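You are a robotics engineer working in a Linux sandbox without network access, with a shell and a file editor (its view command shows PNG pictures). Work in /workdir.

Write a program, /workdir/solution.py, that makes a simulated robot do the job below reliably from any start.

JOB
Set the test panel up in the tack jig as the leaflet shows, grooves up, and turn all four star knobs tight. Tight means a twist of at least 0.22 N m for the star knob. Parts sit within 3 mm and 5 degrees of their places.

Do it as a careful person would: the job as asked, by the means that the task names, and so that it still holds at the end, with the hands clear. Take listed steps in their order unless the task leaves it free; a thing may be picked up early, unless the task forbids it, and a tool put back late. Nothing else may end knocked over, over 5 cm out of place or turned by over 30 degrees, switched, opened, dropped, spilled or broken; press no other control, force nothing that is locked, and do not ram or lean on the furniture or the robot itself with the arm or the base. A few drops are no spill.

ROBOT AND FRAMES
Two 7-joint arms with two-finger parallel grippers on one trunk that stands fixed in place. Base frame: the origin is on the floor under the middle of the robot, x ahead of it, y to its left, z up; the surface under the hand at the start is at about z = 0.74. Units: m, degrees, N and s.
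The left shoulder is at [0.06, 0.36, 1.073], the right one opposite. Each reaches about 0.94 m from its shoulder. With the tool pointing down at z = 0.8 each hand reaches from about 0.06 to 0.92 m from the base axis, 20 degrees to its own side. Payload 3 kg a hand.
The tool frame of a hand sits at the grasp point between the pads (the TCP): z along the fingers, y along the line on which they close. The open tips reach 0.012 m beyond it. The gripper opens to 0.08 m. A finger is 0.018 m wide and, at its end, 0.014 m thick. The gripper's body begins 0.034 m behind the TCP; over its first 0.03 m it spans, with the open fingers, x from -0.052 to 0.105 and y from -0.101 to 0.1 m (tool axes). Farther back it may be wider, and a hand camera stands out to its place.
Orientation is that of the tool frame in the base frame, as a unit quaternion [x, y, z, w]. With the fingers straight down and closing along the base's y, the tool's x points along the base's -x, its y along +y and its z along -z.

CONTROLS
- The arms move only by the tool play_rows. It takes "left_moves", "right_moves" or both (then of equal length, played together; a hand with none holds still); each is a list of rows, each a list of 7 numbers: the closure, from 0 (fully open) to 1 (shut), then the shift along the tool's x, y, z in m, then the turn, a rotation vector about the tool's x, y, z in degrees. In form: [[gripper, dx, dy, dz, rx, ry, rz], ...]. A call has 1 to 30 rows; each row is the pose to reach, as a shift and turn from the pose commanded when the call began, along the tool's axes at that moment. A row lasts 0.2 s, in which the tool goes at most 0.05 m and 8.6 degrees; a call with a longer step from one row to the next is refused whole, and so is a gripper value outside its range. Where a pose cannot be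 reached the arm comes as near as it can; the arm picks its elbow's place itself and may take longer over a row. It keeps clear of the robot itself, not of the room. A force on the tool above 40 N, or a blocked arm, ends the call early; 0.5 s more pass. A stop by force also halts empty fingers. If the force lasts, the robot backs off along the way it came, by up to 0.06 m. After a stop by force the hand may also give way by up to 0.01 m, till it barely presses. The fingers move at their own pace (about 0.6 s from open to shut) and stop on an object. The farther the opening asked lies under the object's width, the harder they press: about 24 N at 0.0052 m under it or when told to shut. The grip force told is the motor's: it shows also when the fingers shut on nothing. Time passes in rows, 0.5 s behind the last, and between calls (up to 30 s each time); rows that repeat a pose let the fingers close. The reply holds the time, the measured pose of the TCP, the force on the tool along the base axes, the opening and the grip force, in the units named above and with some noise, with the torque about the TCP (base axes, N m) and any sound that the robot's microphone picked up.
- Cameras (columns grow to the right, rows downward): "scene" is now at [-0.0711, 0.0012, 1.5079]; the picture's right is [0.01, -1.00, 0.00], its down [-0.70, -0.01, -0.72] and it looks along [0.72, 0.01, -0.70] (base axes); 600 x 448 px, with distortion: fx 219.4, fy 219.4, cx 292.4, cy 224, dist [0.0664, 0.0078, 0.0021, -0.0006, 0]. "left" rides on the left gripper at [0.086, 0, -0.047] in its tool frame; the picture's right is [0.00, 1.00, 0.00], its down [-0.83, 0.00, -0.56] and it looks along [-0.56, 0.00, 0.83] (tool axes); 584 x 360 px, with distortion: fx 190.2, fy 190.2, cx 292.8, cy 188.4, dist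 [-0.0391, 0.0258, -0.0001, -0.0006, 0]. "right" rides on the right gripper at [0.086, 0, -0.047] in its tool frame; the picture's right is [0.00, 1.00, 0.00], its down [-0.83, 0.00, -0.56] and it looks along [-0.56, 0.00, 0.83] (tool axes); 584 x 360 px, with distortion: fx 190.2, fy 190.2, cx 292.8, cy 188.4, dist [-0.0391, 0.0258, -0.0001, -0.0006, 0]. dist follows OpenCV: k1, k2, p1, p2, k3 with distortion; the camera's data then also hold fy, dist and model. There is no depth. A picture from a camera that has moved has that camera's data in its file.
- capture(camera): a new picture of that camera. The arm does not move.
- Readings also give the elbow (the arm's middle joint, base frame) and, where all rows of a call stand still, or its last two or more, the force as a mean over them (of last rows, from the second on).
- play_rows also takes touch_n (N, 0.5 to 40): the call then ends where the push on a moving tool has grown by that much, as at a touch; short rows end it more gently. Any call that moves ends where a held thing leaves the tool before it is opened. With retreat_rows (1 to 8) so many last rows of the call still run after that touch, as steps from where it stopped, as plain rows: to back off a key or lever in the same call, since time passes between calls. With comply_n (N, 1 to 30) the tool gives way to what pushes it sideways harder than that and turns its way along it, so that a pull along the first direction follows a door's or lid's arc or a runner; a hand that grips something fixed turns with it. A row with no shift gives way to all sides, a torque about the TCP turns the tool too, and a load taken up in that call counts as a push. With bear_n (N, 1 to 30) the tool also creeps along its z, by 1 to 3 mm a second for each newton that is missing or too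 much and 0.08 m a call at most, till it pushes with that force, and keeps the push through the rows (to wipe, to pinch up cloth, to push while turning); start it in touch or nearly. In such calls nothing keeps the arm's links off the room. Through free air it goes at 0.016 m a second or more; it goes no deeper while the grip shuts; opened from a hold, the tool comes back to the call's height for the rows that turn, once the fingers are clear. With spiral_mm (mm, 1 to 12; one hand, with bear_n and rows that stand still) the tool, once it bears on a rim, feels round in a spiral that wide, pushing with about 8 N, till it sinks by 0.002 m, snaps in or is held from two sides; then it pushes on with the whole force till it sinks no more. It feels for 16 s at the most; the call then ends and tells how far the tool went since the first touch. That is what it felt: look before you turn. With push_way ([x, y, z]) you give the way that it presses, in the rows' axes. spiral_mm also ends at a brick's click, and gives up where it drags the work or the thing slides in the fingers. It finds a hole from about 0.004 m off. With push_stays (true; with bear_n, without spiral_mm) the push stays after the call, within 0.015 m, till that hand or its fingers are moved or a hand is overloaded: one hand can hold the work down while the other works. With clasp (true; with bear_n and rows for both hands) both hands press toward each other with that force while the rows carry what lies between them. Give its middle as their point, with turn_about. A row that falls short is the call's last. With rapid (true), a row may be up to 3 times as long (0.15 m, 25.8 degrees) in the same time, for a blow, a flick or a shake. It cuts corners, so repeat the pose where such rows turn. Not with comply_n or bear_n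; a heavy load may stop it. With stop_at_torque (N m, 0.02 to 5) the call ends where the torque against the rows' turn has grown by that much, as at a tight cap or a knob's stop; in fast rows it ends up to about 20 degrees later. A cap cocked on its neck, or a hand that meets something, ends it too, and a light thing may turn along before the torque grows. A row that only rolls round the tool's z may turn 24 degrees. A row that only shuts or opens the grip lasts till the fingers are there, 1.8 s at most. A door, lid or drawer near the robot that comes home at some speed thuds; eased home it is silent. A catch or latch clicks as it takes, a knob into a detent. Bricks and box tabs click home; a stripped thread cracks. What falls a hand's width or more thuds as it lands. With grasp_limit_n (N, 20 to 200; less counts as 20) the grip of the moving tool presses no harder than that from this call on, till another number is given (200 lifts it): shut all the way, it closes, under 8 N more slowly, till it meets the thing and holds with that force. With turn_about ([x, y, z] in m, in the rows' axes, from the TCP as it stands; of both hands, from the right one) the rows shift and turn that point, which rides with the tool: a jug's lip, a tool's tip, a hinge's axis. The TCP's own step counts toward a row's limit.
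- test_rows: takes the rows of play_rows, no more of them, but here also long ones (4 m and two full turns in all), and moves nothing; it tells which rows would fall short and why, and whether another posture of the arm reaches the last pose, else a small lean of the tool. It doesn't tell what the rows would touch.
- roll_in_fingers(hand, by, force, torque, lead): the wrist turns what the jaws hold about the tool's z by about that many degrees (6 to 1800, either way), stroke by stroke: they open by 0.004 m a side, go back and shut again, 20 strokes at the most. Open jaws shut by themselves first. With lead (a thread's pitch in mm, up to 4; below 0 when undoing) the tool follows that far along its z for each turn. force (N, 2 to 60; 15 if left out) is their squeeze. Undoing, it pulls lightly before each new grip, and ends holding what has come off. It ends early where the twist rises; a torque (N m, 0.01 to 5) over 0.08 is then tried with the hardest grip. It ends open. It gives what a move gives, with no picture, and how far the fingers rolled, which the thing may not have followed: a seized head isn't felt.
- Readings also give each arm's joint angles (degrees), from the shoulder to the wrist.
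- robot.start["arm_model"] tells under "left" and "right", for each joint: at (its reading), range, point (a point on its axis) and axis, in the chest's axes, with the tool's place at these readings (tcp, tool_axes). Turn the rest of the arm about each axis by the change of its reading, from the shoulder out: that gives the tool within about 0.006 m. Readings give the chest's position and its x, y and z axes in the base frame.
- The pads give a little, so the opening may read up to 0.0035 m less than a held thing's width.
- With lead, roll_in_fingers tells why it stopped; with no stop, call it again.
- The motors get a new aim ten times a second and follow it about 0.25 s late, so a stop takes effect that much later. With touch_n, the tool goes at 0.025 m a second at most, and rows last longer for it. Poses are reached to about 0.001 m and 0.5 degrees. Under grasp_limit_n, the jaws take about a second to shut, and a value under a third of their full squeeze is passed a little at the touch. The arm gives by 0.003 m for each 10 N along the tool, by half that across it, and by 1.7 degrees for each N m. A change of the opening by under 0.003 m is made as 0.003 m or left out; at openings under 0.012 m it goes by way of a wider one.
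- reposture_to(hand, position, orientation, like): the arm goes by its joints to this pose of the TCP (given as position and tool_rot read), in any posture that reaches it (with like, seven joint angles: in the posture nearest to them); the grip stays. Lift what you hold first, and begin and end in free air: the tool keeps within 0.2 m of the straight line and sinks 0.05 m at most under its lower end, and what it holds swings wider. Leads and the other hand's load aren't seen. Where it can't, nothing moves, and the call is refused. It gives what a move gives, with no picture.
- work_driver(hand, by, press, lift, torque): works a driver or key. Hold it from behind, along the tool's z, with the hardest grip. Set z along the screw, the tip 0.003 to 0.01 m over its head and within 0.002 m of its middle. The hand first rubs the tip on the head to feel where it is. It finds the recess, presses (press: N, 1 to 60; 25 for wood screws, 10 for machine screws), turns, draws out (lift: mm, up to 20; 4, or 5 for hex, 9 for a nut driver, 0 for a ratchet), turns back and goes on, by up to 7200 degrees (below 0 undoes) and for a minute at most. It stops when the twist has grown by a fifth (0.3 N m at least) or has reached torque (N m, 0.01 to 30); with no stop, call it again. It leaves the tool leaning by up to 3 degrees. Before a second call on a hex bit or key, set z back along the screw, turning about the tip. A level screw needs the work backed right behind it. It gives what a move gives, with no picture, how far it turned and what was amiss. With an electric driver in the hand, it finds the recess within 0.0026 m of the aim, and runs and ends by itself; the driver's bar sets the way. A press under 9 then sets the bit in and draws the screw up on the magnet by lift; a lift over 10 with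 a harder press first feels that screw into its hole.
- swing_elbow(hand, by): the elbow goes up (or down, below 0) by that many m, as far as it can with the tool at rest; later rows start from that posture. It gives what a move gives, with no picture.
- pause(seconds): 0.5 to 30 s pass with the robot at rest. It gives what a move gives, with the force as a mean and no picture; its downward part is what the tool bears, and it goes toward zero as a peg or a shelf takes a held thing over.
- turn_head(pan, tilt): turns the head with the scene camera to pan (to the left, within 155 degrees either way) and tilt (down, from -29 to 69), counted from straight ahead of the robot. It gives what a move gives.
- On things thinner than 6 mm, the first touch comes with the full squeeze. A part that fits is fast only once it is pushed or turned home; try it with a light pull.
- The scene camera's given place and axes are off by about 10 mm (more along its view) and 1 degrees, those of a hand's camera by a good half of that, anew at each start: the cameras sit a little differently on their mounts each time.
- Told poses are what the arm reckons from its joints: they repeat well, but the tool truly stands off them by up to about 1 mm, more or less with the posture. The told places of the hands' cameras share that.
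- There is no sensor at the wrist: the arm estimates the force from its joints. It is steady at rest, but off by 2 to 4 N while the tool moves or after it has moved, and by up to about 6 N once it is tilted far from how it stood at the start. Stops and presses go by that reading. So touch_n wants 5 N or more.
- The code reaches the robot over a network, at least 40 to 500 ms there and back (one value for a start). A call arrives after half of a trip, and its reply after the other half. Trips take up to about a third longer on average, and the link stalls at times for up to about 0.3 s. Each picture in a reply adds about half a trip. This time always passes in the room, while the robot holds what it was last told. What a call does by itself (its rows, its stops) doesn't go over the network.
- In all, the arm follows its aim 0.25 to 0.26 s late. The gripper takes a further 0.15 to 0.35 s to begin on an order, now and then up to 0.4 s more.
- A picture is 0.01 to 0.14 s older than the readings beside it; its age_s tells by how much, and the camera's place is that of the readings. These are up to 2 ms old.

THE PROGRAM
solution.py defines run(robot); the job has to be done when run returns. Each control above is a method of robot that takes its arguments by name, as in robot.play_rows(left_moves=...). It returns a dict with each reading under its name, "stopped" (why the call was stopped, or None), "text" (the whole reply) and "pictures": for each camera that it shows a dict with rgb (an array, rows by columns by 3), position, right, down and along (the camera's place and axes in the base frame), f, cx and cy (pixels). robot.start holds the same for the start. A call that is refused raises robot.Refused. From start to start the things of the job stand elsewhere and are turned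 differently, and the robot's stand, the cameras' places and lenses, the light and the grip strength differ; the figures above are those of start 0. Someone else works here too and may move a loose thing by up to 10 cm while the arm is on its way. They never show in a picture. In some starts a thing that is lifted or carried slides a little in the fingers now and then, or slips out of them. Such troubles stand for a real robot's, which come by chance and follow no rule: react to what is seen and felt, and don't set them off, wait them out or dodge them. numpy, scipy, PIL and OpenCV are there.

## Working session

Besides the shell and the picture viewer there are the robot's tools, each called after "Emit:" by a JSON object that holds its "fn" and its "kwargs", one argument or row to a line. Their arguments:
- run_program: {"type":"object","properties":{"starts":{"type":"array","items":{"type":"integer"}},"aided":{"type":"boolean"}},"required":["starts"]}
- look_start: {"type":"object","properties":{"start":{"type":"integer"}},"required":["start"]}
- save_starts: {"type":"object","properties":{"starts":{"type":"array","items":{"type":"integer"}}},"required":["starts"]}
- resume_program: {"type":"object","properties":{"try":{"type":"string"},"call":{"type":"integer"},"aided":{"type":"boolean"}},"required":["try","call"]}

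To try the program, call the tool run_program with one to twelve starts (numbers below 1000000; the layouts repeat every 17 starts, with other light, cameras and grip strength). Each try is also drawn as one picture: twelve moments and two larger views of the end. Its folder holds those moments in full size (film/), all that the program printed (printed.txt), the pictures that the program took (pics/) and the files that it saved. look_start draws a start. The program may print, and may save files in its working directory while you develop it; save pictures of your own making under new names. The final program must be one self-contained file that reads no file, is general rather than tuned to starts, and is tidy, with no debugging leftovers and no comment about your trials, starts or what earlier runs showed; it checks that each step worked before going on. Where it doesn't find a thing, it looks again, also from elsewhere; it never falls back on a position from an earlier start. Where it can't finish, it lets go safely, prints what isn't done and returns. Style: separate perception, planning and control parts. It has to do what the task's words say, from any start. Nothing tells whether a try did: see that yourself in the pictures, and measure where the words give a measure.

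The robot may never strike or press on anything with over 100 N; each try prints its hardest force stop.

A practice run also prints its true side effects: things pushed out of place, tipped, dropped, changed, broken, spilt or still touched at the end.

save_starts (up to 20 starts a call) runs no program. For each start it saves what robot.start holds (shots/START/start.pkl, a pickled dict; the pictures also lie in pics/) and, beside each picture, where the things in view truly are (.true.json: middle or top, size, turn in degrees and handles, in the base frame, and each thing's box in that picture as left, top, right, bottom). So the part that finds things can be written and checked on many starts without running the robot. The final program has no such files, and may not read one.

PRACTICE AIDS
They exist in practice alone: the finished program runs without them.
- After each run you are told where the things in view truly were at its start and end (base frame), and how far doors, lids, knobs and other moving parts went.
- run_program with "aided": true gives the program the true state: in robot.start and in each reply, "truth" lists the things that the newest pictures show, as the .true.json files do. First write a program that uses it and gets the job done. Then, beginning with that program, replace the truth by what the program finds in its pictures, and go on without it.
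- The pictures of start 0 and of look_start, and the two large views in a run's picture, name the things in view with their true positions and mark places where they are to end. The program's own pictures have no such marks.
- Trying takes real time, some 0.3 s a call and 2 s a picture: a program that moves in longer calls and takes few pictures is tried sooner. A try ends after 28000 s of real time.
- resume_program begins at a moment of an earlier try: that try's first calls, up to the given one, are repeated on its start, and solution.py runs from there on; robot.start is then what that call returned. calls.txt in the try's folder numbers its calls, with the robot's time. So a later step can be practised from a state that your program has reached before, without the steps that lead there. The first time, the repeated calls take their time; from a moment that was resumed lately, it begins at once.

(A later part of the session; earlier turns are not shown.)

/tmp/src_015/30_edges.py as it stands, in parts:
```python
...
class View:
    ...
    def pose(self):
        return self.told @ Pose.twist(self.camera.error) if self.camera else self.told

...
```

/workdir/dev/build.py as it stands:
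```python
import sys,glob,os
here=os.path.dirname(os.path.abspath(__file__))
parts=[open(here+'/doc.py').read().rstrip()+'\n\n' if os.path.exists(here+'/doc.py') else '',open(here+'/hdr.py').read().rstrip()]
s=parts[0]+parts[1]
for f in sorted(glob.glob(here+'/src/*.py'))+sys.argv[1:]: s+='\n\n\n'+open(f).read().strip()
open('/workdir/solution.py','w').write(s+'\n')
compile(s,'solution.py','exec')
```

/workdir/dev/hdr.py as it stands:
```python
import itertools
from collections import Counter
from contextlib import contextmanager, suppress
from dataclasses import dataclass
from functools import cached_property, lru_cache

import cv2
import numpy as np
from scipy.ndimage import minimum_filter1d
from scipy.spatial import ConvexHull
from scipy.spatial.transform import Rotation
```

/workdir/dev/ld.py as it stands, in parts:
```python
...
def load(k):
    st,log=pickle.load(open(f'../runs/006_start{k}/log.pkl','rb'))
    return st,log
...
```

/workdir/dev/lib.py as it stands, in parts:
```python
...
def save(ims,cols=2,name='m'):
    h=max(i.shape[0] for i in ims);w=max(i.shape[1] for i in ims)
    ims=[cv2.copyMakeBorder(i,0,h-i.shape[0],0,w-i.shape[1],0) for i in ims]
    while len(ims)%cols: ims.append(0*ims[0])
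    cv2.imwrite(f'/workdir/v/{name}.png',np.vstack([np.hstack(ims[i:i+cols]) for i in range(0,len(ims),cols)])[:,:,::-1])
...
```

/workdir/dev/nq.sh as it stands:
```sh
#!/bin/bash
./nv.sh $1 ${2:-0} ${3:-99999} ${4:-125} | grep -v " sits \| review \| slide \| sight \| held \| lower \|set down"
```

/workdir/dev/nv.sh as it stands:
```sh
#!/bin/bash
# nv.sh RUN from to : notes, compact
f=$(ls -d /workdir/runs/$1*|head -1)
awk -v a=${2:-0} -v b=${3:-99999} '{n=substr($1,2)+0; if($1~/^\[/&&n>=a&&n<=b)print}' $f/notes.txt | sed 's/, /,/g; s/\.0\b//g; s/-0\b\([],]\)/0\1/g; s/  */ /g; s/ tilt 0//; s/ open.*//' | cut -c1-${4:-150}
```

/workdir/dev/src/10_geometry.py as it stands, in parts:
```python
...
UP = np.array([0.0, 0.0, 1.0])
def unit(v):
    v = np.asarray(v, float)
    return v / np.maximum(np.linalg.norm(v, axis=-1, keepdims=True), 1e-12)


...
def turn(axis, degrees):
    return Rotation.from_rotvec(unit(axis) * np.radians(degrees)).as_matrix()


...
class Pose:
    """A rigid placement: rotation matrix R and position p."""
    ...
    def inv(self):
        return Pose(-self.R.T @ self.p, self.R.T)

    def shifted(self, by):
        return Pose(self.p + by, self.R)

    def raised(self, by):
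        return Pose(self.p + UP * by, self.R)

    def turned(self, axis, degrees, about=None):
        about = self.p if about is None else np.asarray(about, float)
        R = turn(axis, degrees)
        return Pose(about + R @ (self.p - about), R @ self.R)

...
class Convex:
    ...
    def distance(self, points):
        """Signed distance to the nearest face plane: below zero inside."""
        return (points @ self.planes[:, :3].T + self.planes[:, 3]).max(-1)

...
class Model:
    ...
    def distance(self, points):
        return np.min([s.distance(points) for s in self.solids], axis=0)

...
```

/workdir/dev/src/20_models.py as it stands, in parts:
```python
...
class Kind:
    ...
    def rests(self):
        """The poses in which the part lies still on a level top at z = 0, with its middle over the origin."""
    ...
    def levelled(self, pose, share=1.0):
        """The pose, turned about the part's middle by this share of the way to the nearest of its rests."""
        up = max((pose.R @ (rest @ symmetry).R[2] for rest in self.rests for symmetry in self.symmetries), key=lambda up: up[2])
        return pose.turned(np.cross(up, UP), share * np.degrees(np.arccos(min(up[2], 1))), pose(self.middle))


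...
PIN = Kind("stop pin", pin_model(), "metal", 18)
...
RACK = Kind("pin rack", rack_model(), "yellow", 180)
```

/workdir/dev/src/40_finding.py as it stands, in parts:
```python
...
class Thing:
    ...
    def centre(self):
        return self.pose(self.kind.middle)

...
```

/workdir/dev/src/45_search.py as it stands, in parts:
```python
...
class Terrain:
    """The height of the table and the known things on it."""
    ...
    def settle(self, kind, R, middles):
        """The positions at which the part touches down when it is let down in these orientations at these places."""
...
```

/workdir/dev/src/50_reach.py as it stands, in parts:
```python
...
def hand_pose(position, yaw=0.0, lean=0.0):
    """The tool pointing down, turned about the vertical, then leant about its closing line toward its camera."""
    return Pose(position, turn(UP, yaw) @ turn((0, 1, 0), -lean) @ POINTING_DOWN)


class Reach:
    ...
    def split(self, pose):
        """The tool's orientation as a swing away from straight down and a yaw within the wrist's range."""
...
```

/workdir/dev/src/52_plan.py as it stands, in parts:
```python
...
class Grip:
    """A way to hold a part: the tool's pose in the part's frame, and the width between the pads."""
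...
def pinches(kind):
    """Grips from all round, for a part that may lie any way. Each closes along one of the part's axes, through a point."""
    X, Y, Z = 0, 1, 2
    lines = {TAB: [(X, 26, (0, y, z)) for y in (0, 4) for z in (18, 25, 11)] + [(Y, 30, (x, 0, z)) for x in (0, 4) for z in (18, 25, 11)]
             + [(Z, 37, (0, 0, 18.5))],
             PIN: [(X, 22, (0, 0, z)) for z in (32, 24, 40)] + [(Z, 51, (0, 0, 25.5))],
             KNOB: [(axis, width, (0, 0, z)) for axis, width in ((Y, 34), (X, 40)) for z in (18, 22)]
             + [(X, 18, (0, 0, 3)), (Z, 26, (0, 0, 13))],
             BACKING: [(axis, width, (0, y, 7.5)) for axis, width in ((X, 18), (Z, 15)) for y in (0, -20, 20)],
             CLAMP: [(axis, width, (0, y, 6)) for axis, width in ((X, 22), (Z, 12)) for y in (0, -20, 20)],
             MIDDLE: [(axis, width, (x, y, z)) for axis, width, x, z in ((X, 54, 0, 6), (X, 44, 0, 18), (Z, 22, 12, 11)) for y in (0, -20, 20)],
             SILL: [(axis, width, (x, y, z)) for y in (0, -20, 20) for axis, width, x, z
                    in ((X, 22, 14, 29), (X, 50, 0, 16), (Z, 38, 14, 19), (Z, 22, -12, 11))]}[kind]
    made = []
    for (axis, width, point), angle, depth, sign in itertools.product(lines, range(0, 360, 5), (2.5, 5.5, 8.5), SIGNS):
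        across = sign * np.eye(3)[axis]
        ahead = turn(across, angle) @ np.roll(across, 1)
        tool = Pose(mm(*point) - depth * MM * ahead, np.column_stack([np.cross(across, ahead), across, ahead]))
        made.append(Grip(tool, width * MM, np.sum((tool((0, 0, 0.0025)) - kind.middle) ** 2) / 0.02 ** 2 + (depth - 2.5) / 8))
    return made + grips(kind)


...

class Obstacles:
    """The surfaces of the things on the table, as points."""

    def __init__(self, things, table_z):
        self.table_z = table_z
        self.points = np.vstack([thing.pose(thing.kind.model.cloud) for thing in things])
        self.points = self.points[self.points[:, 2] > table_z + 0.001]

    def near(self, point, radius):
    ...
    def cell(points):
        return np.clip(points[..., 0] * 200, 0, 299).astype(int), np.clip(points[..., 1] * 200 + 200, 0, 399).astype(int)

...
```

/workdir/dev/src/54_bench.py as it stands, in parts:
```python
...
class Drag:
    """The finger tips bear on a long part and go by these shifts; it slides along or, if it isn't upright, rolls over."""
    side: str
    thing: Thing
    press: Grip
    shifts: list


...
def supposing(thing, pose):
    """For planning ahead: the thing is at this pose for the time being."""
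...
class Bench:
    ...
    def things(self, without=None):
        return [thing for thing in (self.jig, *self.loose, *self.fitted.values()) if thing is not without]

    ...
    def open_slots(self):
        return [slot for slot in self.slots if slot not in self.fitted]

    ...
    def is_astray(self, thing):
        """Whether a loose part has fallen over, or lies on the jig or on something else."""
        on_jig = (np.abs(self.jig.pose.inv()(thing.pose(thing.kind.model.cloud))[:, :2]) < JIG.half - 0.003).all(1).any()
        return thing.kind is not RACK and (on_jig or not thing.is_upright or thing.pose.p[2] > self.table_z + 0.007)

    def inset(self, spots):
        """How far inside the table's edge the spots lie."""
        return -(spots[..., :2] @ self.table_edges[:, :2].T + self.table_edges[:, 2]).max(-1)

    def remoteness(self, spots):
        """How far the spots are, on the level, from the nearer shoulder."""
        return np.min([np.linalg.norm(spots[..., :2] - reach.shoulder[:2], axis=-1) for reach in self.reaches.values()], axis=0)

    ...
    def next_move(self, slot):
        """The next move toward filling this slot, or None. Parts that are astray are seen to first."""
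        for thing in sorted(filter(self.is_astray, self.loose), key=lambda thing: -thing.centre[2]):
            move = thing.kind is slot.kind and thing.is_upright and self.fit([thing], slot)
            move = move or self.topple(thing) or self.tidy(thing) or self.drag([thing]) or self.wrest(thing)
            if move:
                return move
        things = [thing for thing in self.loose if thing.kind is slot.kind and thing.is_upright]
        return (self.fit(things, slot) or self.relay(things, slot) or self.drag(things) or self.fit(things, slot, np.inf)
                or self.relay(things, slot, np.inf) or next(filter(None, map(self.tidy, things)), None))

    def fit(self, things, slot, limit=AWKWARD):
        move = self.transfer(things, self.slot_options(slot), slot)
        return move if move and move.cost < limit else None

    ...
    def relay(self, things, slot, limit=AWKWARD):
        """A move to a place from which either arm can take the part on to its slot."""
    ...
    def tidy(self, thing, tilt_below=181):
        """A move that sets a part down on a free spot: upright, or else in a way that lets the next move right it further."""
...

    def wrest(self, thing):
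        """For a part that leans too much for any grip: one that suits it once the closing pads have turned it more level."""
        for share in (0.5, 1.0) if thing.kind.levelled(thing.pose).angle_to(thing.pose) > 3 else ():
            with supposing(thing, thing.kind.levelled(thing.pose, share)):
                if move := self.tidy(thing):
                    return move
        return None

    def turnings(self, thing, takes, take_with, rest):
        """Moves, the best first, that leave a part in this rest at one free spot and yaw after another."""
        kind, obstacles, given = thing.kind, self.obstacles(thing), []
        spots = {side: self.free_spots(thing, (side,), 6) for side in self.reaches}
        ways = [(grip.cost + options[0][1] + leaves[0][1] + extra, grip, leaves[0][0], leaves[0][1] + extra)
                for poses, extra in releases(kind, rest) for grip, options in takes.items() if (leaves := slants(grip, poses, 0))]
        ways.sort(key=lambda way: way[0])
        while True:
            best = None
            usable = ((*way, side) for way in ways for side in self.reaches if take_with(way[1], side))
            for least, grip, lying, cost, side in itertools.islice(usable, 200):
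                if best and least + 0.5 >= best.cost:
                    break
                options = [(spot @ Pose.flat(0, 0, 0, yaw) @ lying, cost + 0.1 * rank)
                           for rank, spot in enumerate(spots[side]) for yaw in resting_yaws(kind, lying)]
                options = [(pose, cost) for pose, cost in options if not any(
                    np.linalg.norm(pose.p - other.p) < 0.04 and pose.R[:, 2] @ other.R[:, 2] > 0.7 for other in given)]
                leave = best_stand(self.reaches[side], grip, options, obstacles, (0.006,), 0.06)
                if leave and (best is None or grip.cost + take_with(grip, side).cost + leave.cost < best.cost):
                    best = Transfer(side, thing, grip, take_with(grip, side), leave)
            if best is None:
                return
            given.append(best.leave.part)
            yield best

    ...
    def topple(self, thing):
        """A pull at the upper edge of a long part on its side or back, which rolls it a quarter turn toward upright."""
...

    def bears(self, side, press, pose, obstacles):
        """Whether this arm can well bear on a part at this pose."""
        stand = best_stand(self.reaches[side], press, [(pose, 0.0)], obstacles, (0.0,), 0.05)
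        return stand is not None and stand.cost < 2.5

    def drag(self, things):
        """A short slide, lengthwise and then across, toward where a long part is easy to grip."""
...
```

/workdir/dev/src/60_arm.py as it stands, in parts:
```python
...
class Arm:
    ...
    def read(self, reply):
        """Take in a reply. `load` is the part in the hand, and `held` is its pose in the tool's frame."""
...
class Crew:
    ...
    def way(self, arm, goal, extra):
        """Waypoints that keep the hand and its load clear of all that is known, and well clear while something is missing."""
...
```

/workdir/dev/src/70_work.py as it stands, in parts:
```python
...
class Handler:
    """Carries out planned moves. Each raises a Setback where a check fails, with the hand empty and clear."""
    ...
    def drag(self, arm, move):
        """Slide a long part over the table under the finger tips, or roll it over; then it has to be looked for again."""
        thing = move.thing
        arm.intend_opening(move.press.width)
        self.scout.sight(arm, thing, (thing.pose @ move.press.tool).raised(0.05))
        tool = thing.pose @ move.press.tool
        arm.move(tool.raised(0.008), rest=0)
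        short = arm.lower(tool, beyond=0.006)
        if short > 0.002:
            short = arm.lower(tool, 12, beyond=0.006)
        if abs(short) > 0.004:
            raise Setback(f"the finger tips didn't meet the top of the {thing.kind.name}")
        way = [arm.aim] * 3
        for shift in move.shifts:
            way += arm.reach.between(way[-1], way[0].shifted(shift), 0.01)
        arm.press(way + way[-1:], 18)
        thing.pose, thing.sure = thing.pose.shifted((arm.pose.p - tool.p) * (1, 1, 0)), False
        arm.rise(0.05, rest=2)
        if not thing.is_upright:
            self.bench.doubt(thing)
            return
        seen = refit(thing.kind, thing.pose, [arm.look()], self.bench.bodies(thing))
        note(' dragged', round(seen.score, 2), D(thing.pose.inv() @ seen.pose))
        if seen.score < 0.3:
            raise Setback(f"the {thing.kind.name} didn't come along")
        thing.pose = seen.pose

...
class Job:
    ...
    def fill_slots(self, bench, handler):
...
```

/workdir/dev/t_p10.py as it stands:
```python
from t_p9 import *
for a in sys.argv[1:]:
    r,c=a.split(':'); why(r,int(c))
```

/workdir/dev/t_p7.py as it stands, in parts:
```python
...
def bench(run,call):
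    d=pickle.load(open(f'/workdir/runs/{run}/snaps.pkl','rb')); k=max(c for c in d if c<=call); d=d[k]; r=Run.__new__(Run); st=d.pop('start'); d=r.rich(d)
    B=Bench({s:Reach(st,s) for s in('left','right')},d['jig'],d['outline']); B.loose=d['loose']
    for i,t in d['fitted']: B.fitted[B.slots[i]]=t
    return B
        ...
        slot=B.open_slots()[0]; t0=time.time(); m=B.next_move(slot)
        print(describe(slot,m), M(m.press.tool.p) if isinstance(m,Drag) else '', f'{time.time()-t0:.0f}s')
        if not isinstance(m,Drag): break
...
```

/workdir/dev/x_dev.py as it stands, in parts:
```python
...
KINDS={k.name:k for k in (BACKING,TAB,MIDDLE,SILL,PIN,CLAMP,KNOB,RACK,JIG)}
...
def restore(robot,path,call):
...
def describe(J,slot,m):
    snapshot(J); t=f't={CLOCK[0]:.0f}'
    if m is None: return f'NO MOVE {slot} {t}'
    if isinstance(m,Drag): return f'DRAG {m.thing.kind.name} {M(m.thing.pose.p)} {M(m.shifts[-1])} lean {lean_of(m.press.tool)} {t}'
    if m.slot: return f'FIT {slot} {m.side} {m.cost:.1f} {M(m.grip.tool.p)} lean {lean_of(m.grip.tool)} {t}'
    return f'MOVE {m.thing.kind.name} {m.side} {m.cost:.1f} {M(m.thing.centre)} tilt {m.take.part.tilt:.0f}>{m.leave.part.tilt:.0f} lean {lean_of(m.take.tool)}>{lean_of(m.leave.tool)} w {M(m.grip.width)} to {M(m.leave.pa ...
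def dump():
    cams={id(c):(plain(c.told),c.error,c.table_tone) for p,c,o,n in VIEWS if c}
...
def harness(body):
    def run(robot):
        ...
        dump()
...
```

```bash
cd /workdir/dev; cat > t_map.py <<'EOF'
# top map of a snapshot: t_map.py run:call ...
from t_p7 import *
def draw(B,centre,half=.16,px=2600):
    n=int(2*half*px); im=np.full((n,n,3),235,np.uint8)
    rows=[]
    for t in B.things():
        for s in t.kind.model.solids:
            c=t.pose(s.corners); rows.append((c[:,2].max(),c,t))
    for z,c,t in sorted(rows,key=lambda r:r[0]):
        uv=np.column_stack([(centre[1]-c[:,1]+half)*px,(centre[0]-c[:,0]+half)*px]).astype(np.float32)
        g=int(np.clip(220-(z-B.table_z)*2000,20,220)); h=cv2.convexHull(uv).astype(np.int32)
        cv2.fillPoly(im,[h],(255,g,g) if t in B.loose and B.is_astray(t) else (g,g,g)); cv2.polylines(im,[h],True,(0,0,0))
    return im
if __name__=='__main__':
    ims=[]
    for a in sys.argv[1:]:
        r,c=a.split(':'); B=bench(r,int(c)); t=[t for t in B.loose if B.is_astray(t)][0]; ims.append(draw(B,t.centre,.14,1600))
    from PIL import Image; Image.fromarray(np.hstack(ims)).save('/workdir/v/m.png')
EOF
python t_map.py 032_start54:9999 032_start56:9999
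```

```text
(no output)
```

View /workdir/v/m.png

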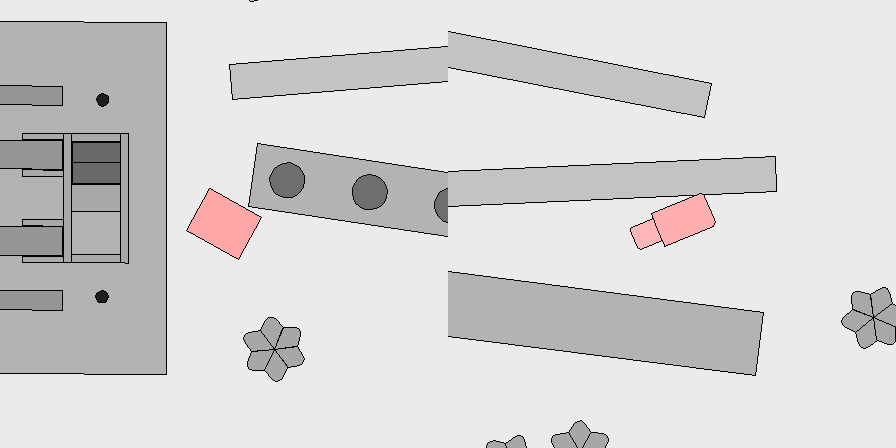

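```bash
cd /workdir/dev; python - <<'EOF'
p='src/54_bench.py'; s=open(p).read()
s=s.replace('''    """The finger tips bear on a long part and go by these shifts; it slides along or, if it isn't upright, rolls over."""
    side: str
    thing: Thing
    press: Grip
    shifts: list
''','''    """The finger tips bear on a part with this force and go by these shifts; it slides along or rolls over."""
    side: str
    thing: Thing
    press: Grip
    shifts: list
    force: float = 18.0
''')
s=s.replace("or self.drag([thing]) or self.wrest(thing)\n","or self.drag([thing]) or self.wrest(thing) or self.ease_out(thing)\n")
s=s.replace("or next(filter(None, map(self.tidy, things)), None))","or next(filter(None, (self.tidy(t) or self.ease_out(t) for t in things)), None))")
s=s.replace('''    def bears(self, side, press, pose, obstacles):''','''    def ease_out(self, thing):
        """A short slide under the shut finger tips that brings a part that is hemmed in toward the open."""
        obstacles, fallback = self.obstacles(thing), None
        for shift, travel in self.ways_out(thing, obstacles)[:8]:
            for press, side in itertools.product(resting_presses(thing.kind, thing.pose, shift), self.reaches):
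                if all(self.bears(side, press, thing.pose.shifted(shift * share), obstacles) for share in (0, 0.5, 1)):
                    move = Drag(side, thing, press, [shift], 8.0)
                    with supposing(thing, thing.pose.shifted(travel)):
                        if self.tidy(thing):
                            return move
                    fallback = fallback or move
                    break
        return fallback

    def ways_out(self, thing, obstacles):
        """The (shift of the finger tips, travel of the part) that give it more room, the best first; a pin rolls half as far."""
        kind, pose, ways = thing.kind, thing.pose, []
        if kind is PIN and pose.tilt < 60:
            return []
        near = obstacles.near(thing.centre, kind.model.radius + 0.07)
        near = near[near[:, 2] > pose(kind.model.corners)[:, 2].min() + 0.003]
        rolling = unit(np.cross(pose.R[:, 2], UP)) * (kind is PIN)

        def gap(travel):
            return kind.model.distance(pose.shifted(travel).inv()(near)).min(initial=0.022)

        for angle, length in itertools.product(range(0, 360, 20), (0.018, 0.032, 0.05)):
            shift = turn(UP, angle)[:, 0] * length
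            travel = shift - rolling * (shift @ rolling) / 2
            end = thing.centre + travel
            if (abs(shift @ rolling) < 0.0185 and self.inset(end) > min(self.inset(thing.centre), 0.04) and self.remoteness(end) < 0.86
                    and all(gap(travel * share) > min(gap(0), 0.002) - 0.0007 for share in (0.1, 0.3, 0.6, 1))):
                ways.append((gap(travel) - gap(0) - 0.08 * length, shift, travel))
        return [way[1:] for way in sorted(ways, key=lambda way: -way[0]) if way[0] > 0.001]

    def bears(self, side, press, pose, obstacles):''')
open(p,'w').write(s)
p='src/52_plan.py'; s=open(p).read()
s=s.replace('''class Obstacles:''','''def resting_presses(kind, pose, ahead):
    """Ways to set the shut finger tips on the top of a part, for a slide this way."""
    points = pose(kind.model.cloud)
    top = points[points[:, 2] > points[:, 2].max() - 0.0008]
    spot = top[np.linalg.norm(top - top.mean(0), axis=1).argmin()]
    tools = [(hand_pose((0, 0, 0), np.degrees(np.arctan2(ahead[1], ahead[0])) + 90 + yaw, lean), 0.009 * np.sign(lean))
             for lean in (0, -15, 15, -30) for yaw in (0, 180, 30, 210, -30, 150, 60, 240, -60, 120, 90, 270)]
    return [Grip(pose.inv() @ tool.shifted(spot - tool((edge, 0, 0.012))), 0.0, 0.0) for tool, edge in tools]


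class Obstacles:''')
open(p,'w').write(s)
p='src/70_work.py'; s=open(p).read()
s=s.replace("arm.press(way + way[-1:], 18)","arm.press(way + way[-1:], move.force)").replace('"""Slide a long part over the table under the finger tips, or roll it over; then it has to be looked for again."""','"""Slide a part along under the finger tips, or roll it over; then it has to be looked for again."""')
open(p,'w').write(s)
EOF
python t_p10.py 032_start54:9999 032_start56:9999; cat t_drop.py | head -60
```

```text
032_start54 9999 run-off tab [738.5, -125.7, 752.2] 90 [ 1. -0.  0.]
{'slant': 1060, 'reach right': 534, 'reach left': 42} {'left': 18, 'right': 12}
DRAG run-off tab [729.5, -141.8, 752.2] [-24.5, -20.6, 0.0] lean -21 22
032_start56 9999 stop pin [814.5, -285.3, 750.5] 90 [ 0. -1.  0.]
{'slant': 632, 'reach right': 586} {'left': 18, 'right': 18}
DRAG stop pin [804.9, -261.7, 750.5] [-16.0, 27.7, 0.0] lean 8 11
import glob,re,numpy as np,sys
rows=[]
for f in sorted(glob.glob('/workdir/runs/0[12]*/notes.txt')):
    L=open(f).read().split('\n')
    for i,l in enumerate(L):
        m=re.search(r'SETBACK the (.*) slipped',l)
        if not m: continue
        k=m.group(1); start=None; end=None
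        for l2 in L[i+1:]:
            if re.search(r'FIT|MOVE|DRAG',l2): break
            m=re.search(r' search '+k+r' (\[.*?\]) at (\[.*?\]) (\d+) ([-\d.]+)',l2)
            if m:
                if start is None: start=np.array(eval(m.group(1)))
                end=(np.array(eval(m.group(2))),int(m.group(3)),float(m.group(4)))
            m=re.search(r'closer (?:'+k+r' \[.*?\] at )?(\[.*?\]) (\d+) ([-\d.]+)',l2)
            if m and end is not None and np.linalg.norm(np.array(eval(m.group(1)))-end[0])<45: end=(np.array(eval(m.group(1))),int(m.group(2)),float(m.group(3)))
        if start is not None: rows.append((k,round(start[2]-740),start[:2].round().tolist(),(end[0]-start)[:2].round().tolist(),round(end[0][2]-740),end[1],end[2],f.split('/')[-2],'DROP' in L[i-1]))
for r in sorted(rows): print(r[0][-5:],*r[1:7],r[7][:3]+r[7][9:],'d' if r[8] else 'n')
```

```bash
cd /workdir/dev; cat > t_mc.py <<'EOF'
# random fallen parts pushed against things: does the planner get them upright?
from t_map import *
import re
seed=int(sys.argv[1]); rng=np.random.default_rng(seed); T0=time.time()
cases=[]
for run in glob.glob('/workdir/runs/030_start*'):
    for l in open(run+'/notes.txt'):
        m=re.match(r'\[(\d+)\] FIT the (?:far |near )?(?:left |right )?(\S+ \S+)',l)
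        if m and m.group(2) in sys.argv[3].split(','): cases.append((run.split('/')[-1],int(m.group(1)),KINDS[m.group(2)]))
n=0
while time.time()-T0<float(sys.argv[2]):
    run,call,kind=cases[rng.integers(len(cases))]; B=bench(run,call)
    t=min((t for t in B.loose if t.kind is kind),key=lambda t:np.linalg.norm(t.centre-B.jig.pose.p)); ob=B.obstacles(t); ter=Terrain(B.things(t),B.table_z)
    a=t.centre+(B.jig.pose.p-t.centre)*rng.random()+rng.normal(0,.06,3)
    rest=kind.rests[rng.integers(len(kind.rests))]
    if kind is PIN and rng.random()<.8: rest=[r for r in kind.rests if abs(r.tilt-90)<5][0]
    R=turn(UP,rng.uniform(0,360))@rest.R
    def put(a): return Pose(ter.settle(kind,R[None],a[None])[0],R)
    P=put(a); z=P(kind.model.corners)[:,2].min()
    if B.inset(a)<.03 or B.remoteness(a)>.85: continue
    under=ter.heights[ter.cell(P(kind.model.cloud))]
    if (np.abs(under-z)<.001).mean()<.8: continue
    d=turn(UP,rng.uniform(0,360))[:,0]*.001; near=ob.points[ob.points[:,2]>z+.002]; hit=False
    for i in range(60):
        if kind.model.distance(P.shifted(d).inv()(near)).min()<.0002: hit=True; break
        P=P.shifted(d)
    under=ter.heights[ter.cell(P(kind.model.cloud))]
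    if not hit or (np.abs(under-z)<.001).mean()<.6 or kind.model.distance(P.inv()(near)).min()<0: continue
    t.pose=P; out=[]; t0=time.time(); im=draw(B,t.centre,.14,1000) if B.is_astray(t) else None; ok=False
    for k in range(7):
        if not B.is_astray(t):
            slot=B.open_slots()[0]
            if B.fit([t],slot,np.inf) or B.relay([t],slot,np.inf) or B.drag([t]): ok=True; break
            m=B.tidy(t) or B.ease_out(t)
        else: m=B.topple(t) or B.tidy(t) or B.drag([t]) or B.wrest(t) or B.ease_out(t)
        if m is None: out.append('NONE'); break
        if isinstance(m,Drag):
            s=m.shifts[-1]; rolling=unit(np.cross(t.pose.R[:,2],UP))*(kind is PIN)
            if m.force>10 and not t.is_upright:
                P=t.pose.turned(np.cross(UP,s),90,t.centre).shifted(s*.8); out.append('topple')
            else: P=t.pose.shifted(s-rolling*(s@rolling)/2); out.append('ease' if m.force<10 else 'drag')
            t.pose=Pose(ter.settle(kind,P.R[None],P(kind.middle)[None])[0],P.R)
        else:
            P=kind.levelled(m.leave.part); t.pose=P.raised(B.table_z-P(kind.model.corners)[:,2].min()); out.append(f'm{t.pose.tilt:.0f}')
    n+=1; print('ok ' if ok else 'BAD',n,kind.name[-4:],run[-2:],call,round(rest.tilt),round((z-B.table_z)*1e3),*out,f'{time.time()-t0:.0f}s',flush=True)
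    if not ok:
        pickle.dump((run,call,kind.name,t.pose.p,t.pose.R),open(f'/tmp/mc_{seed}_{n}.pkl','wb'))
        if im is not None: cv2.imwrite(f'/tmp/mc_{seed}_{n}.png',np.hstack([im,draw(B,t.centre,.14,1000)])[...,::-1])
EOF
rm -f /tmp/mc_*; (timeout 570 python t_mc.py 1 450 "run-off tab,stop pin,star knob" > /tmp/a.txt 2>&1 & timeout 570 python t_mc.py 2 450 "run-off tab,stop pin,star knob" > /tmp/b.txt 2>&1; wait); for f in /tmp/a.txt /tmp/b.txt; do grep -c ^ok $f; grep -v "^ok" $f; grep ease $f | grep ^ok | cut -c4-; done
```

```text
31
BAD 7  pin 52 214 90 20 NONE 54s
 3  pin 49 204 90 57 ease m90 m0 31s
 5  pin 51 217 90 57 ease m90 m0 17s
 10 knob 52 407 90 0 ease m0 27s
 14  pin 47 222 90 57 ease m90 m0 23s
 15  pin 51 201 90 0 ease m90 m0 30s
 16 knob 50 409 53 0 ease m0 14s
 23 knob 47 343 90 57 ease m0 16s
 24 knob 50 409 53 57 ease m0 12s
 27  pin 49 204 90 0 ease m90 m0 35s
 30 knob 49 312 90 0 ease m0 9s
 31 knob 52 458 53 57 ease m0 16s
 32 knob 49 374 90 0 ease m0 9s
24
BAD 15  pin 50 251 90 0 ease NONE 107s
 1 knob 52 458 53 0 ease m0 16s
 2 knob 51 341 53 0 ease m0 4s
 4 knob 52 428 90 0 ease m0 3s
 6  pin 49 204 90 0 ease m90 m0 65s
 8  pin 51 185 90 0 ease m90 m0 35s
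 14 knob 49 312 53 57 ease m0 14s
 17 knob 49 374 90 0 ease m0 18s
 22  pin 47 222 90 57 ease m90 m0 23s
 25  pin 50 251 180 20 ease m90 m0 76s
```

```bash
cd /workdir/dev; python -c "
import cv2,numpy as np
cv2.imwrite('/workdir/v/m.png',np.vstack([cv2.imread('/tmp/mc_1_7.png'),cv2.imread('/tmp/mc_2_15.png')]))"
```

```text
(no output)
```

View /workdir/v/m.png

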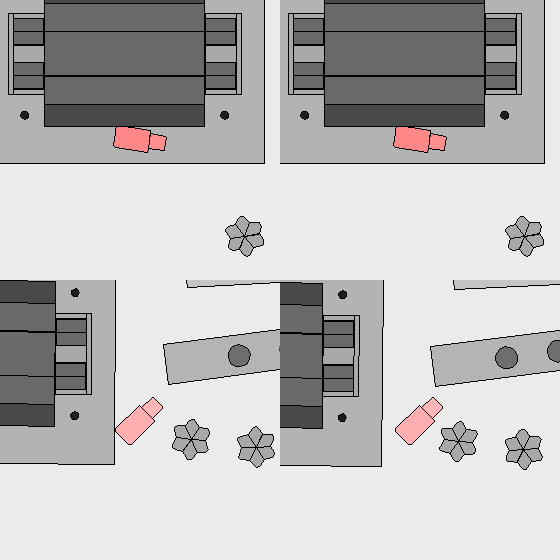

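```bash
cd /workdir/dev; python - <<'EOF'
p='src/54_bench.py'; s=open(p).read()
s=s.replace('''            move = move or self.topple(thing) or self.tidy(thing) or self.drag([thing]) or self.wrest(thing) or self.ease_out(thing)
''','''            move = move or self.topple(thing) or self.tidy(thing) or self.drag([thing]) or self.work_free(thing)
''')
s=s.replace("(self.tidy(t) or self.ease_out(t) for t in things)","(self.tidy(t) or self.work_free(t) for t in things)")
old=s[s.index("    def wrest(self, thing):"):s.index("    def turnings(")]
s=s.replace(old,'')
s=s.replace('''    def ease_out(self, thing):''','''    def work_free(self, thing):
        """A move for a part that the fingers can't get round as it lies."""
        return self.wrest(thing) or self.ease_out(thing) or self.make_room(thing)

'''+old+'''    def make_room(self, thing):
        """A move that takes away a loose neighbour which is in the way of the hand."""
        others = [other for other in self.loose if other is not thing and other.kind is not RACK]
        for other in sorted(others, key=lambda other: other.kind.model.distance(other.pose.inv()(thing.centre)))[:3]:
            with supposing(other, other.pose.raised(-1.0)):
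                helps = self.tidy(thing) or self.topple(thing) or self.ease_out(thing)
            if helps and (move := self.tidy(other)):
                return move
        return None

    def ease_out(self, thing):''')
open(p,'w').write(s)
p='src/52_plan.py'; s=open(p).read()
s=s.replace("+ [(Z, 51, (0, 0, 25.5))],","+ [(Z, 51, (x, 0, 25.5)) for x in (0, 5)],")
open(p,'w').write(s)
EOF
cat > t_mc2.py <<'EOF'
from t_map import *
for f in sys.argv[1:]:
    run,call,name,p,R=pickle.load(open(f,'rb')); B=bench(run,call); t=min((t for t in B.loose if t.kind.name==name),key=lambda t:np.linalg.norm(t.centre-B.jig.pose.p)); t.pose=Pose(p,R)
    t0=time.time(); print(describe(None,B.topple(t) or B.tidy(t) or B.work_free(t)),round(time.time()-t0))
EOF
python t_mc2.py /tmp/mc_1_7.pkl /tmp/mc_2_15.pkl; sed -i 's/B.wrest(t) or B.ease_out(t)/B.work_free(t)/; s/B.tidy(t) or B.ease_out(t)/B.tidy(t) or B.work_free(t)/' t_mc.py; python - <<'EOF'
s=open('/workdir/dev/t_mc.py').read()
s=s.replace("        if isinstance(m,Drag):\n","        if m.thing is not t: m.thing.pose=m.leave.part; out.append('room')\n        elif isinstance(m,Drag):\n")
open('/workdir/dev/t_mc.py','w').write(s)
EOF
```

```text
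MOVE stop pin right 1.8 [668.5, 34.3, 769.7] tilt 90>90 lean 20>2 w 51.0 to [572.4, -228.6, 749.7] 54
MOVE star knob right 0.1 [669.0, -167.0, 752.6] tilt 0>0 lean 0>0 w 40.0 to [642.0, -400.3, 739.6] 55
```

```bash
cd /workdir/dev; cat > x_exp.py <<'EOF'
def body(robot):
    name,call,count=open('/workdir/dev/exp.txt').read().split()
    J=restore(robot,f'/workdir/runs/{name}/snaps.pkl',int(call))
    B=J.scout.bench; B.slots[:]=B.slots[:int(count)]
    J.fill_slots(B,Handler(J.crew,J.scout))
run=harness(body)
EOF
echo "032_start54 330 6" > exp.txt; python build.py x_dev.py x_exp.py
```

```text
(no output)
```

Emit:
{"fn": "resume_program", "kwargs": {
  "try": "032_start54",
  "call": 330,
  "aided": true
}}

```text
start 54: the program ran to its end; ended at 1112 s after 100 calls; force stops 0; side effects: none; picture: runs/033_start54/film.png
truly, at the start (base frame, m): stop pin middle [0.766, -0.166, 0.77], turned -98.0 degrees; stop pin middle [0.758, -0.217, 0.77], turned -98.0 degrees; stop pin middle [0.75, -0.268, 0.77], turned -98.0 degrees; stop pin middle [0.743, -0.32, 0.77], turned -98.0 degrees; backing bar middle [0.578, 0.382, 0.747], turned -91.0 degrees; sill plank middle [0.908, 0.366, 0.759], turned -71.0 degrees; clamp bar middle [0.837, -0.245, 0.746], turned -85.0 degrees; backing bar middle [0.626, 0.324, 0.747], turned -90.0 degrees; sill plank middle [0.684, 0.289, 0.759], turned 92.0 degrees; clamp bar middle [0.906, -0.254, 0.746], turned -81.0 degrees; middle plank middle [0.787, 0.326, 0.751], turned -94.0 degrees; run-off tab middle [0.606, -0.169, 0.758], turned -94.0 degrees; run-off tab middle [0.617, -0.237, 0.758], turned -105.0 degrees; run-off tab middle [0.605, -0.308, 0.758], turned -66.0 degrees; run-off tab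 middle [0.713, -0.413, 0.758], turned -66.0 degrees; star knob middle [0.661, -0.158, 0.753], turned 6.0 degrees
truly, at the end (base frame, m): stop pin middle [0.766, -0.166, 0.77], turned -99.0 degrees; stop pin middle [0.758, -0.217, 0.77], turned -99.0 degrees; stop pin middle [0.75, -0.268, 0.77], turned -99.0 degrees; stop pin middle [0.743, -0.32, 0.77], turned -99.0 degrees; backing bar middle [0.782, 0.05, 0.767], turned 90.0 degrees; sill plank middle [0.908, 0.366, 0.759], turned -71.0 degrees; clamp bar middle [0.837, -0.245, 0.746], turned -85.0 degrees; backing bar middle [0.728, 0.05, 0.767], turned -90.0 degrees; clamp bar middle [0.906, -0.254, 0.746], turned -81.0 degrees; middle plank middle [0.787, 0.326, 0.751], turned -94.0 degrees; run-off tab middle [0.777, 0.146, 0.778], turned -90.0 degrees; run-off tab middle [0.733, 0.146, 0.778], turned 90.0 degrees; run-off tab middle [0.733, -0.045, 0.778], turned -90.0 degrees; run-off tab middle [0.777, -0.045, 0.778], turned -90.0 degrees; star knob middle [0.661, -0.158, 0.753], turned 6.0 degrees; star knob middle [0.81, -0.429, 0.753], turned 119.0 degrees
```

```bash
cd /workdir/dev; ./nq.sh 033_start54 0 999 150 | tail -22; echo "032_start56 584 13" > exp.txt
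```

```text
[330] DRAG run-off tab [747.6,-109.3,752.2] [-30.1,-10.9,0] lean 41 t=0
[344] search run-off tab [710.1,-136.5,752.2] at [708.9,-137.1,752.2] 90 0.47 true [0.1,0.1,0.8] yaw 0.3 tilt 90
[344] MOVE run-off tab right 1.8 [708.9,-137.1,752.2] tilt 90>90 lean 0>0 w 30 to [590.1,-235.3,752.2] t=877
[363] search run-off tab [598.9,-218.7,752.2] at [598.9,-218.7,752.2] 90 0.48 true [0.1,-0.3,0.8] yaw 0.1 tilt 90
[363] MOVE run-off tab left 2.9 [598.9,-218.7,752.2] tilt 90>15 lean -20>55 w 30 to [690.7,470.5,742.6] t=927
[385] search run-off tab [687.7,474.8,760.5] at [691.6,468.3,757.7] 180 0.51 true [0.4,-0.3,0.3] yaw -60 tilt 180
[385] MOVE run-off tab left 2.9 [691.6,468.3,757.7] tilt 180>105 lean -30>45 w 26 to [699.9,454.5,763.3] t=994
[405] search run-off tab [691,470.4,758.5] at [691.6,469.4,754.2] 90 0.51 true [0.4,-0.4,0.8] yaw 1 tilt 90
[405] MOVE run-off tab left 2.4 [691.6,469.4,754.2] tilt 90>0 lean -35>55 w 26 to [660.7,470.5,739.2] t=1050
[416] FIT the near right run-off tab left 0.6 [0,0,34] lean 0 t=1081
```

Emit:
{"fn": "resume_program", "kwargs": {
  "try": "032_start56",
  "call": 584,
  "aided": true
}}

```text
start 56: the program ran to its end; ended at 1549 s after 45 calls; force stops 0; side effects: none; picture: runs/034_start56/film.png
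truly, at the start (base frame, m): stop pin middle [0.763, -0.164, 0.77], turned -97.0 degrees; stop pin middle [0.756, -0.216, 0.77], turned -97.0 degrees; stop pin middle [0.75, -0.267, 0.77], turned -97.0 degrees; stop pin middle [0.743, -0.319, 0.77], turned -97.0 degrees; backing bar middle [0.574, 0.374, 0.747], turned -80.0 degrees; sill plank middle [0.883, 0.335, 0.759], turned -81.0 degrees; clamp bar middle [0.841, -0.236, 0.746], turned -87.0 degrees; backing bar middle [0.64, 0.369, 0.747], turned -96.0 degrees; sill plank middle [0.703, 0.34, 0.759], turned 91.0 degrees; clamp bar middle [0.913, -0.196, 0.746], turned -101.0 degrees; middle plank middle [0.783, 0.291, 0.751], turned -97.0 degrees; run-off tab middle [0.614, -0.168, 0.758], turned -74.0 degrees; run-off tab middle [0.62, -0.233, 0.758], turned -101.0 degrees; run-off tab middle [0.622, -0.285, 0.758], turned -101.0 degrees; run-off tab middle [0.692, -0.424, 0.758], turned -60.0 degrees; star knob middle [0.595, -0.108, 0.753], turned 19.0 degrees
truly, at the end (base frame, m): stop pin middle [0.839, 0.1, 0.768], turned -133.0 degrees; stop pin middle [0.839, 0.0, 0.768], turned -166.0 degrees; stop pin middle [0.67, 0.1, 0.768], turned 28.0 degrees; stop pin middle [0.67, 0.0, 0.768], turned -58.0 degrees; backing bar middle [0.782, 0.05, 0.767], turned 90.0 degrees; sill plank middle [0.802, 0.051, 0.794], turned -89.0 degrees; clamp bar middle [0.841, -0.236, 0.746], turned -87.0 degrees; backing bar middle [0.728, 0.05, 0.767], turned -90.0 degrees; sill plank middle [0.706, 0.049, 0.794], turned 90.0 degrees; clamp bar middle [0.913, -0.196, 0.746], turned -101.0 degrees; middle plank middle [0.754, 0.05, 0.786], turned 90.0 degrees; run-off tab middle [0.777, 0.146, 0.778], turned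 -90.0 degrees; run-off tab middle [0.733, 0.146, 0.778], turned 90.0 degrees; run-off tab middle [0.733, -0.046, 0.778], turned -90.0 degrees; run-off tab middle [0.777, -0.045, 0.778], turned 90.0 degrees; star knob middle [0.689, 0.502, 0.753], turned -31.0 degrees
```

```bash
cd /workdir/dev; ./nq.sh 034_start56 0 999 150 | tail; ./nv.sh 030_start50 66 100 150; cat > t_sit.py <<'EOF'
import glob,re,collections,numpy as np
rows=collections.defaultdict(list)
for f in sorted(glob.glob('/workdir/runs/0[23]*_start*/notes.txt')):
    for l in open(f):
        m=re.match(r'\[(\d+)\]\s+sits the (?:far |near )?(?:left |right )?(\S+) \S+ (\d) ([\d.]+) \[(.*?)\] \[(.*?)\] true \[(.*?)\] yaw \S+ tilt (\d+)',l)
        if m:
            t=np.array(eval(m.group(7))); tilt=int(m.group(8)); k=m.group(2)
            if np.linalg.norm(t)>40: continue
            good=np.linalg.norm(t)<3.2 and (tilt<2 or k=='clamp' and tilt==180)
            rows[k,min(int(m.group(3)),2),good].append((float(m.group(4)),round(float(np.linalg.norm(eval(m.group(5)))),1),tilt,f.split('/')[3],m.group(1)))
for k,v in sorted(rows.items()):
    v.sort()
    if k[2]: print(k,len(v),np.percentile([r[0] for r in v],[0,2,10,50]).round(2),'off',max(r[1] for r in v))
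    else: print(k,len(v),[r for r in v if r[0]>.3 and r[1]<3][-4:])
EOF
python t_sit.py
```

```text
[584] MOVE stop pin right 3.2 [814.5,-285.3,750.5] tilt 90>90 lean -18>0 w 51 to [630.7,-318,750.5] t=0
[604] search stop pin [643.7,-340.3,750.5] at [638.8,-342.3,750.5] 90 0.23 true [0.2,-0.7,0.5] yaw -0.1 tilt 90
[604] MOVE stop pin right 3.9 [638.8,-342.3,750.5] tilt 90>0 lean -35>55 w 22 to [643.3,-339.9,739.5] t=1489
[615] FIT the near right stop pin right 1.5 [0.5,0,48.1] lean 8 t=1520
[66] sits the near backing bar 1 0.91 [0,1,0] [0,0,0] true [0,0,-0.5] yaw 0
[66] FIT the far left run-off tab left 0.2 [0.6,0,35.4] lean 10 t=148
[68] sight 0.79 [-1.6,1.1,0] [0,0,0.3] true [0.6,-0.1,-0.1] yaw 0.4
[75] slide 13.5
[75] held [-2.3,0,13.3] [0,0,0] true [-14.7,1.2,8.8] yaw -2.7 tilt 60
[77] lower [0.3,-0.6,-2.4] [ 1.3 -1.5 3.3]
[80] sits the far left run-off tab 1 0.41 [5.5,-0.8,0] [0,0,-0.5] true [-7,0,-1.5] yaw -1 tilt 104
[88] sits the far left run-off tab 4 0.17 [2.2,0.1,0] [0,0,-0.5] true [-7,0,-1.5] yaw -1 tilt 104
[89] SETBACK the far left run-off tab doesn't sit right
[97] search run-off tab [777.1,144.9,778.1] at [768.9,145.3,776.7] 104 0.25 true [1.1,0.7,0.3] yaw 2.3 tilt 104
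[97] sits the far backing bar 4 0.75 [-0.3,-0.1,0] [0,0,0.1] true [0,0,-0.5] yaw 0
[97] sits the near backing bar 4 0.74 [-0.6,-0.1,0] [0,0,-0.1] true [0,0,-0.5] yaw 0
[97] MOVE run-off tab left 1.3 [768.9,145.3,776.7] tilt 104>90 lean -9>5 w 30 to [701.1,453.4,752.6] t=215
('backing', 1, np.False_) 1 [(0.86, 0.3, 2, '031_start56', '108')]
('backing', 1, True) 43 [0.87 0.88 0.9  0.93] off 1.9
('backing', 2, np.False_) 1 []
('backing', 2, True) 61 [0.   0.04 0.61 0.69] off 2.5
('clamp', 1, True) 35 [0.89 0.9  0.91 0.94] off 2.0
('clamp', 2, True) 105 [0.79 0.79 0.83 0.88] off 2.0
('middle', 1, False) 1 [(0.53, 1.0, 2, '031_start56', '301')]
('middle', 1, True) 24 [0.55 0.55 0.57 0.67] off 1.7
('middle', 2, np.False_) 2 [(0.33, 1.1, 6, '031_start56', '376')]
('middle', 2, True) 91 [0.48 0.51 0.61 0.72] off 2.1
('run-off', 1, np.False_) 2 [(0.41, 2.6, 0, '032_start53', '187')]
('run-off', 1, True) 100 [0.48 0.55 0.6  0.73] off 1.7
('run-off', 2, np.False_) 2 []
('run-off', 2, True) 625 [0.03 0.48 0.59 0.73] off 3.0
('sill', 1, np.False_) 1 []
('sill', 1, True) 47 [0.59 0.6  0.63 0.77] off 2.3
('sill', 2, np.False_) 1 []
('sill', 2, True) 66 [0.33 0.34 0.57 0.72] off 1.9
('star', 1, True) 16 [0.67 0.67 0.67 0.7 ] off 1.6
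('star', 2, True) 21 [0.59 0.59 0.6  0.63] off 3.2
('stop', 1, np.False_) 1 []
('stop', 1, True) 80 [0.   0.42 0.49 0.64] off 2.6
('stop', 2, np.False_) 1 []
('stop', 2, True) 192 [0.31 0.35 0.44 0.53] off 3.1
```

```bash
cd /workdir/dev; cat >> t_sit.py <<'EOF'
print()
for k,v in sorted(rows.items()):
    if k[2]:
        for r in v:
            if (r[0]<=.4 or r[1]>=2.7) and k[1]>1: print(k[0],r)
EOF
python t_sit.py | sed -n '/^$/,$p'; ./nq.sh 032_start53 160 260 140
```

```text
backing (0.0, 1.0, 0, '024_start44', '212')
backing (0.0, 2.3, 0, '024_start43', '511')
backing (0.18, 1.1, 0, '024_start44', '212')
backing (0.35, 2.5, 0, '024_start43', '511')
run-off (0.03, 0.3, 0, '024_start44', '1136')
run-off (0.04, 0.4, 0, '024_start44', '1224')
run-off (0.04, 1.0, 0, '024_start44', '796')
run-off (0.06, 0.4, 0, '024_start44', '796')
run-off (0.54, 2.7, 0, '024_start43', '613')
run-off (0.58, 3.0, 0, '024_start43', '635')
run-off (0.6, 2.7, 0, '027_start43', '790')
run-off (0.63, 2.7, 0, '024_start43', '563')
run-off (0.64, 3.0, 0, '024_start43', '635')
sill (0.33, 1.1, 0, '024_start44', '1224')
sill (0.33, 1.2, 0, '024_start44', '1136')
sill (0.36, 0.3, 0, '031_start56', '466')
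sill (0.36, 1.2, 0, '024_start44', '1043')
sill (0.38, 0.5, 0, '031_start56', '490')
star (0.79, 3.2, 0, '032_start53', '809')
stop (0.31, 0.5, 0, '024_start44', '1043')
stop (0.34, 0.6, 0, '024_start44', '1136')
stop (0.34, 0.6, 0, '024_start44', '1224')
stop (0.34, 0.9, 0, '024_start44', '1136')
stop (0.35, 0.9, 0, '024_start44', '1224')
stop (0.4, 0.2, 0, '028_start44', '818')
stop (0.4, 0.6, 0, '024_start44', '796')
stop (0.56, 3.1, 0, '024_start44', '918')
[160] spiral [-1.8,-0.4,3.4] [-1.2 1.9 7.3] 
[165] firm [0.3,-0.7,3.5] [-1.1 2.4 -0.8]
[166] spiral [-2.4,-1.8,2.7] [-1.2 3.8 8.4] 
[171] firm [1.6,-0.9,3.3] [-0.2 0.1 10.4]
[172] spiral [-1.4,-2.1,3.2] [ 0.7 -1.2 8.3] 
[177] firm [-0.1,0.7,2.9] [-3.3 3. 12.8]
[178] spiral [-3.4,-0.6,2.7] [-0.6 1. 8.3] 
[183] firm [0.3,-0.3,3] [-0.8 2.2 0.6]
[184] spiral [-0.6,1.2,2.3] [-2.3 -2.1 9.3] 
[187] FIT the far right run-off tab right 0.1 [0.6,0,35.4] lean 10 t=491
[188] SHORT [-6.1,-2.3,1] 1
[201] firm [0,-0.4,-0.2] [-0.2 0.8 4.1]
[204] FIT the near right run-off tab right 0.1 [0.6,0,35.4] lean 10 t=528
[216] firm [0.4,0.1,-0.1] [-5.3 0. 7.8]
[219] FIT the middle plank left 0.1 [0,0.8,15.9] lean 10 t=560
[229] DROP middle plank [754.6,162.2,837.4] 0
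[230] SETBACK the middle plank slipped out of the fingers
[238] search middle plank [754.6,162.7,832.4] at [774,218.5,784] 24 0.39 true [1,0.5,-1] yaw -0.4 tilt 24
[246] closer middle plank [774,218.5,784] at [774,218.5,784] 24 0.37 true [1,0.5,-1] yaw -0.4 tilt 24
[246] search run-off tab [754.6,162.7,832.4] at [728.7,140.2,783.3] 180 0.05 true [13.3,-1.2,-0.3] yaw -8
[254] search run-off tab [824.7,50.5,759.8] at [694.1,-28,842.6] 19 0.16 true [38.9,-17,-64.6] yaw -46.4
```

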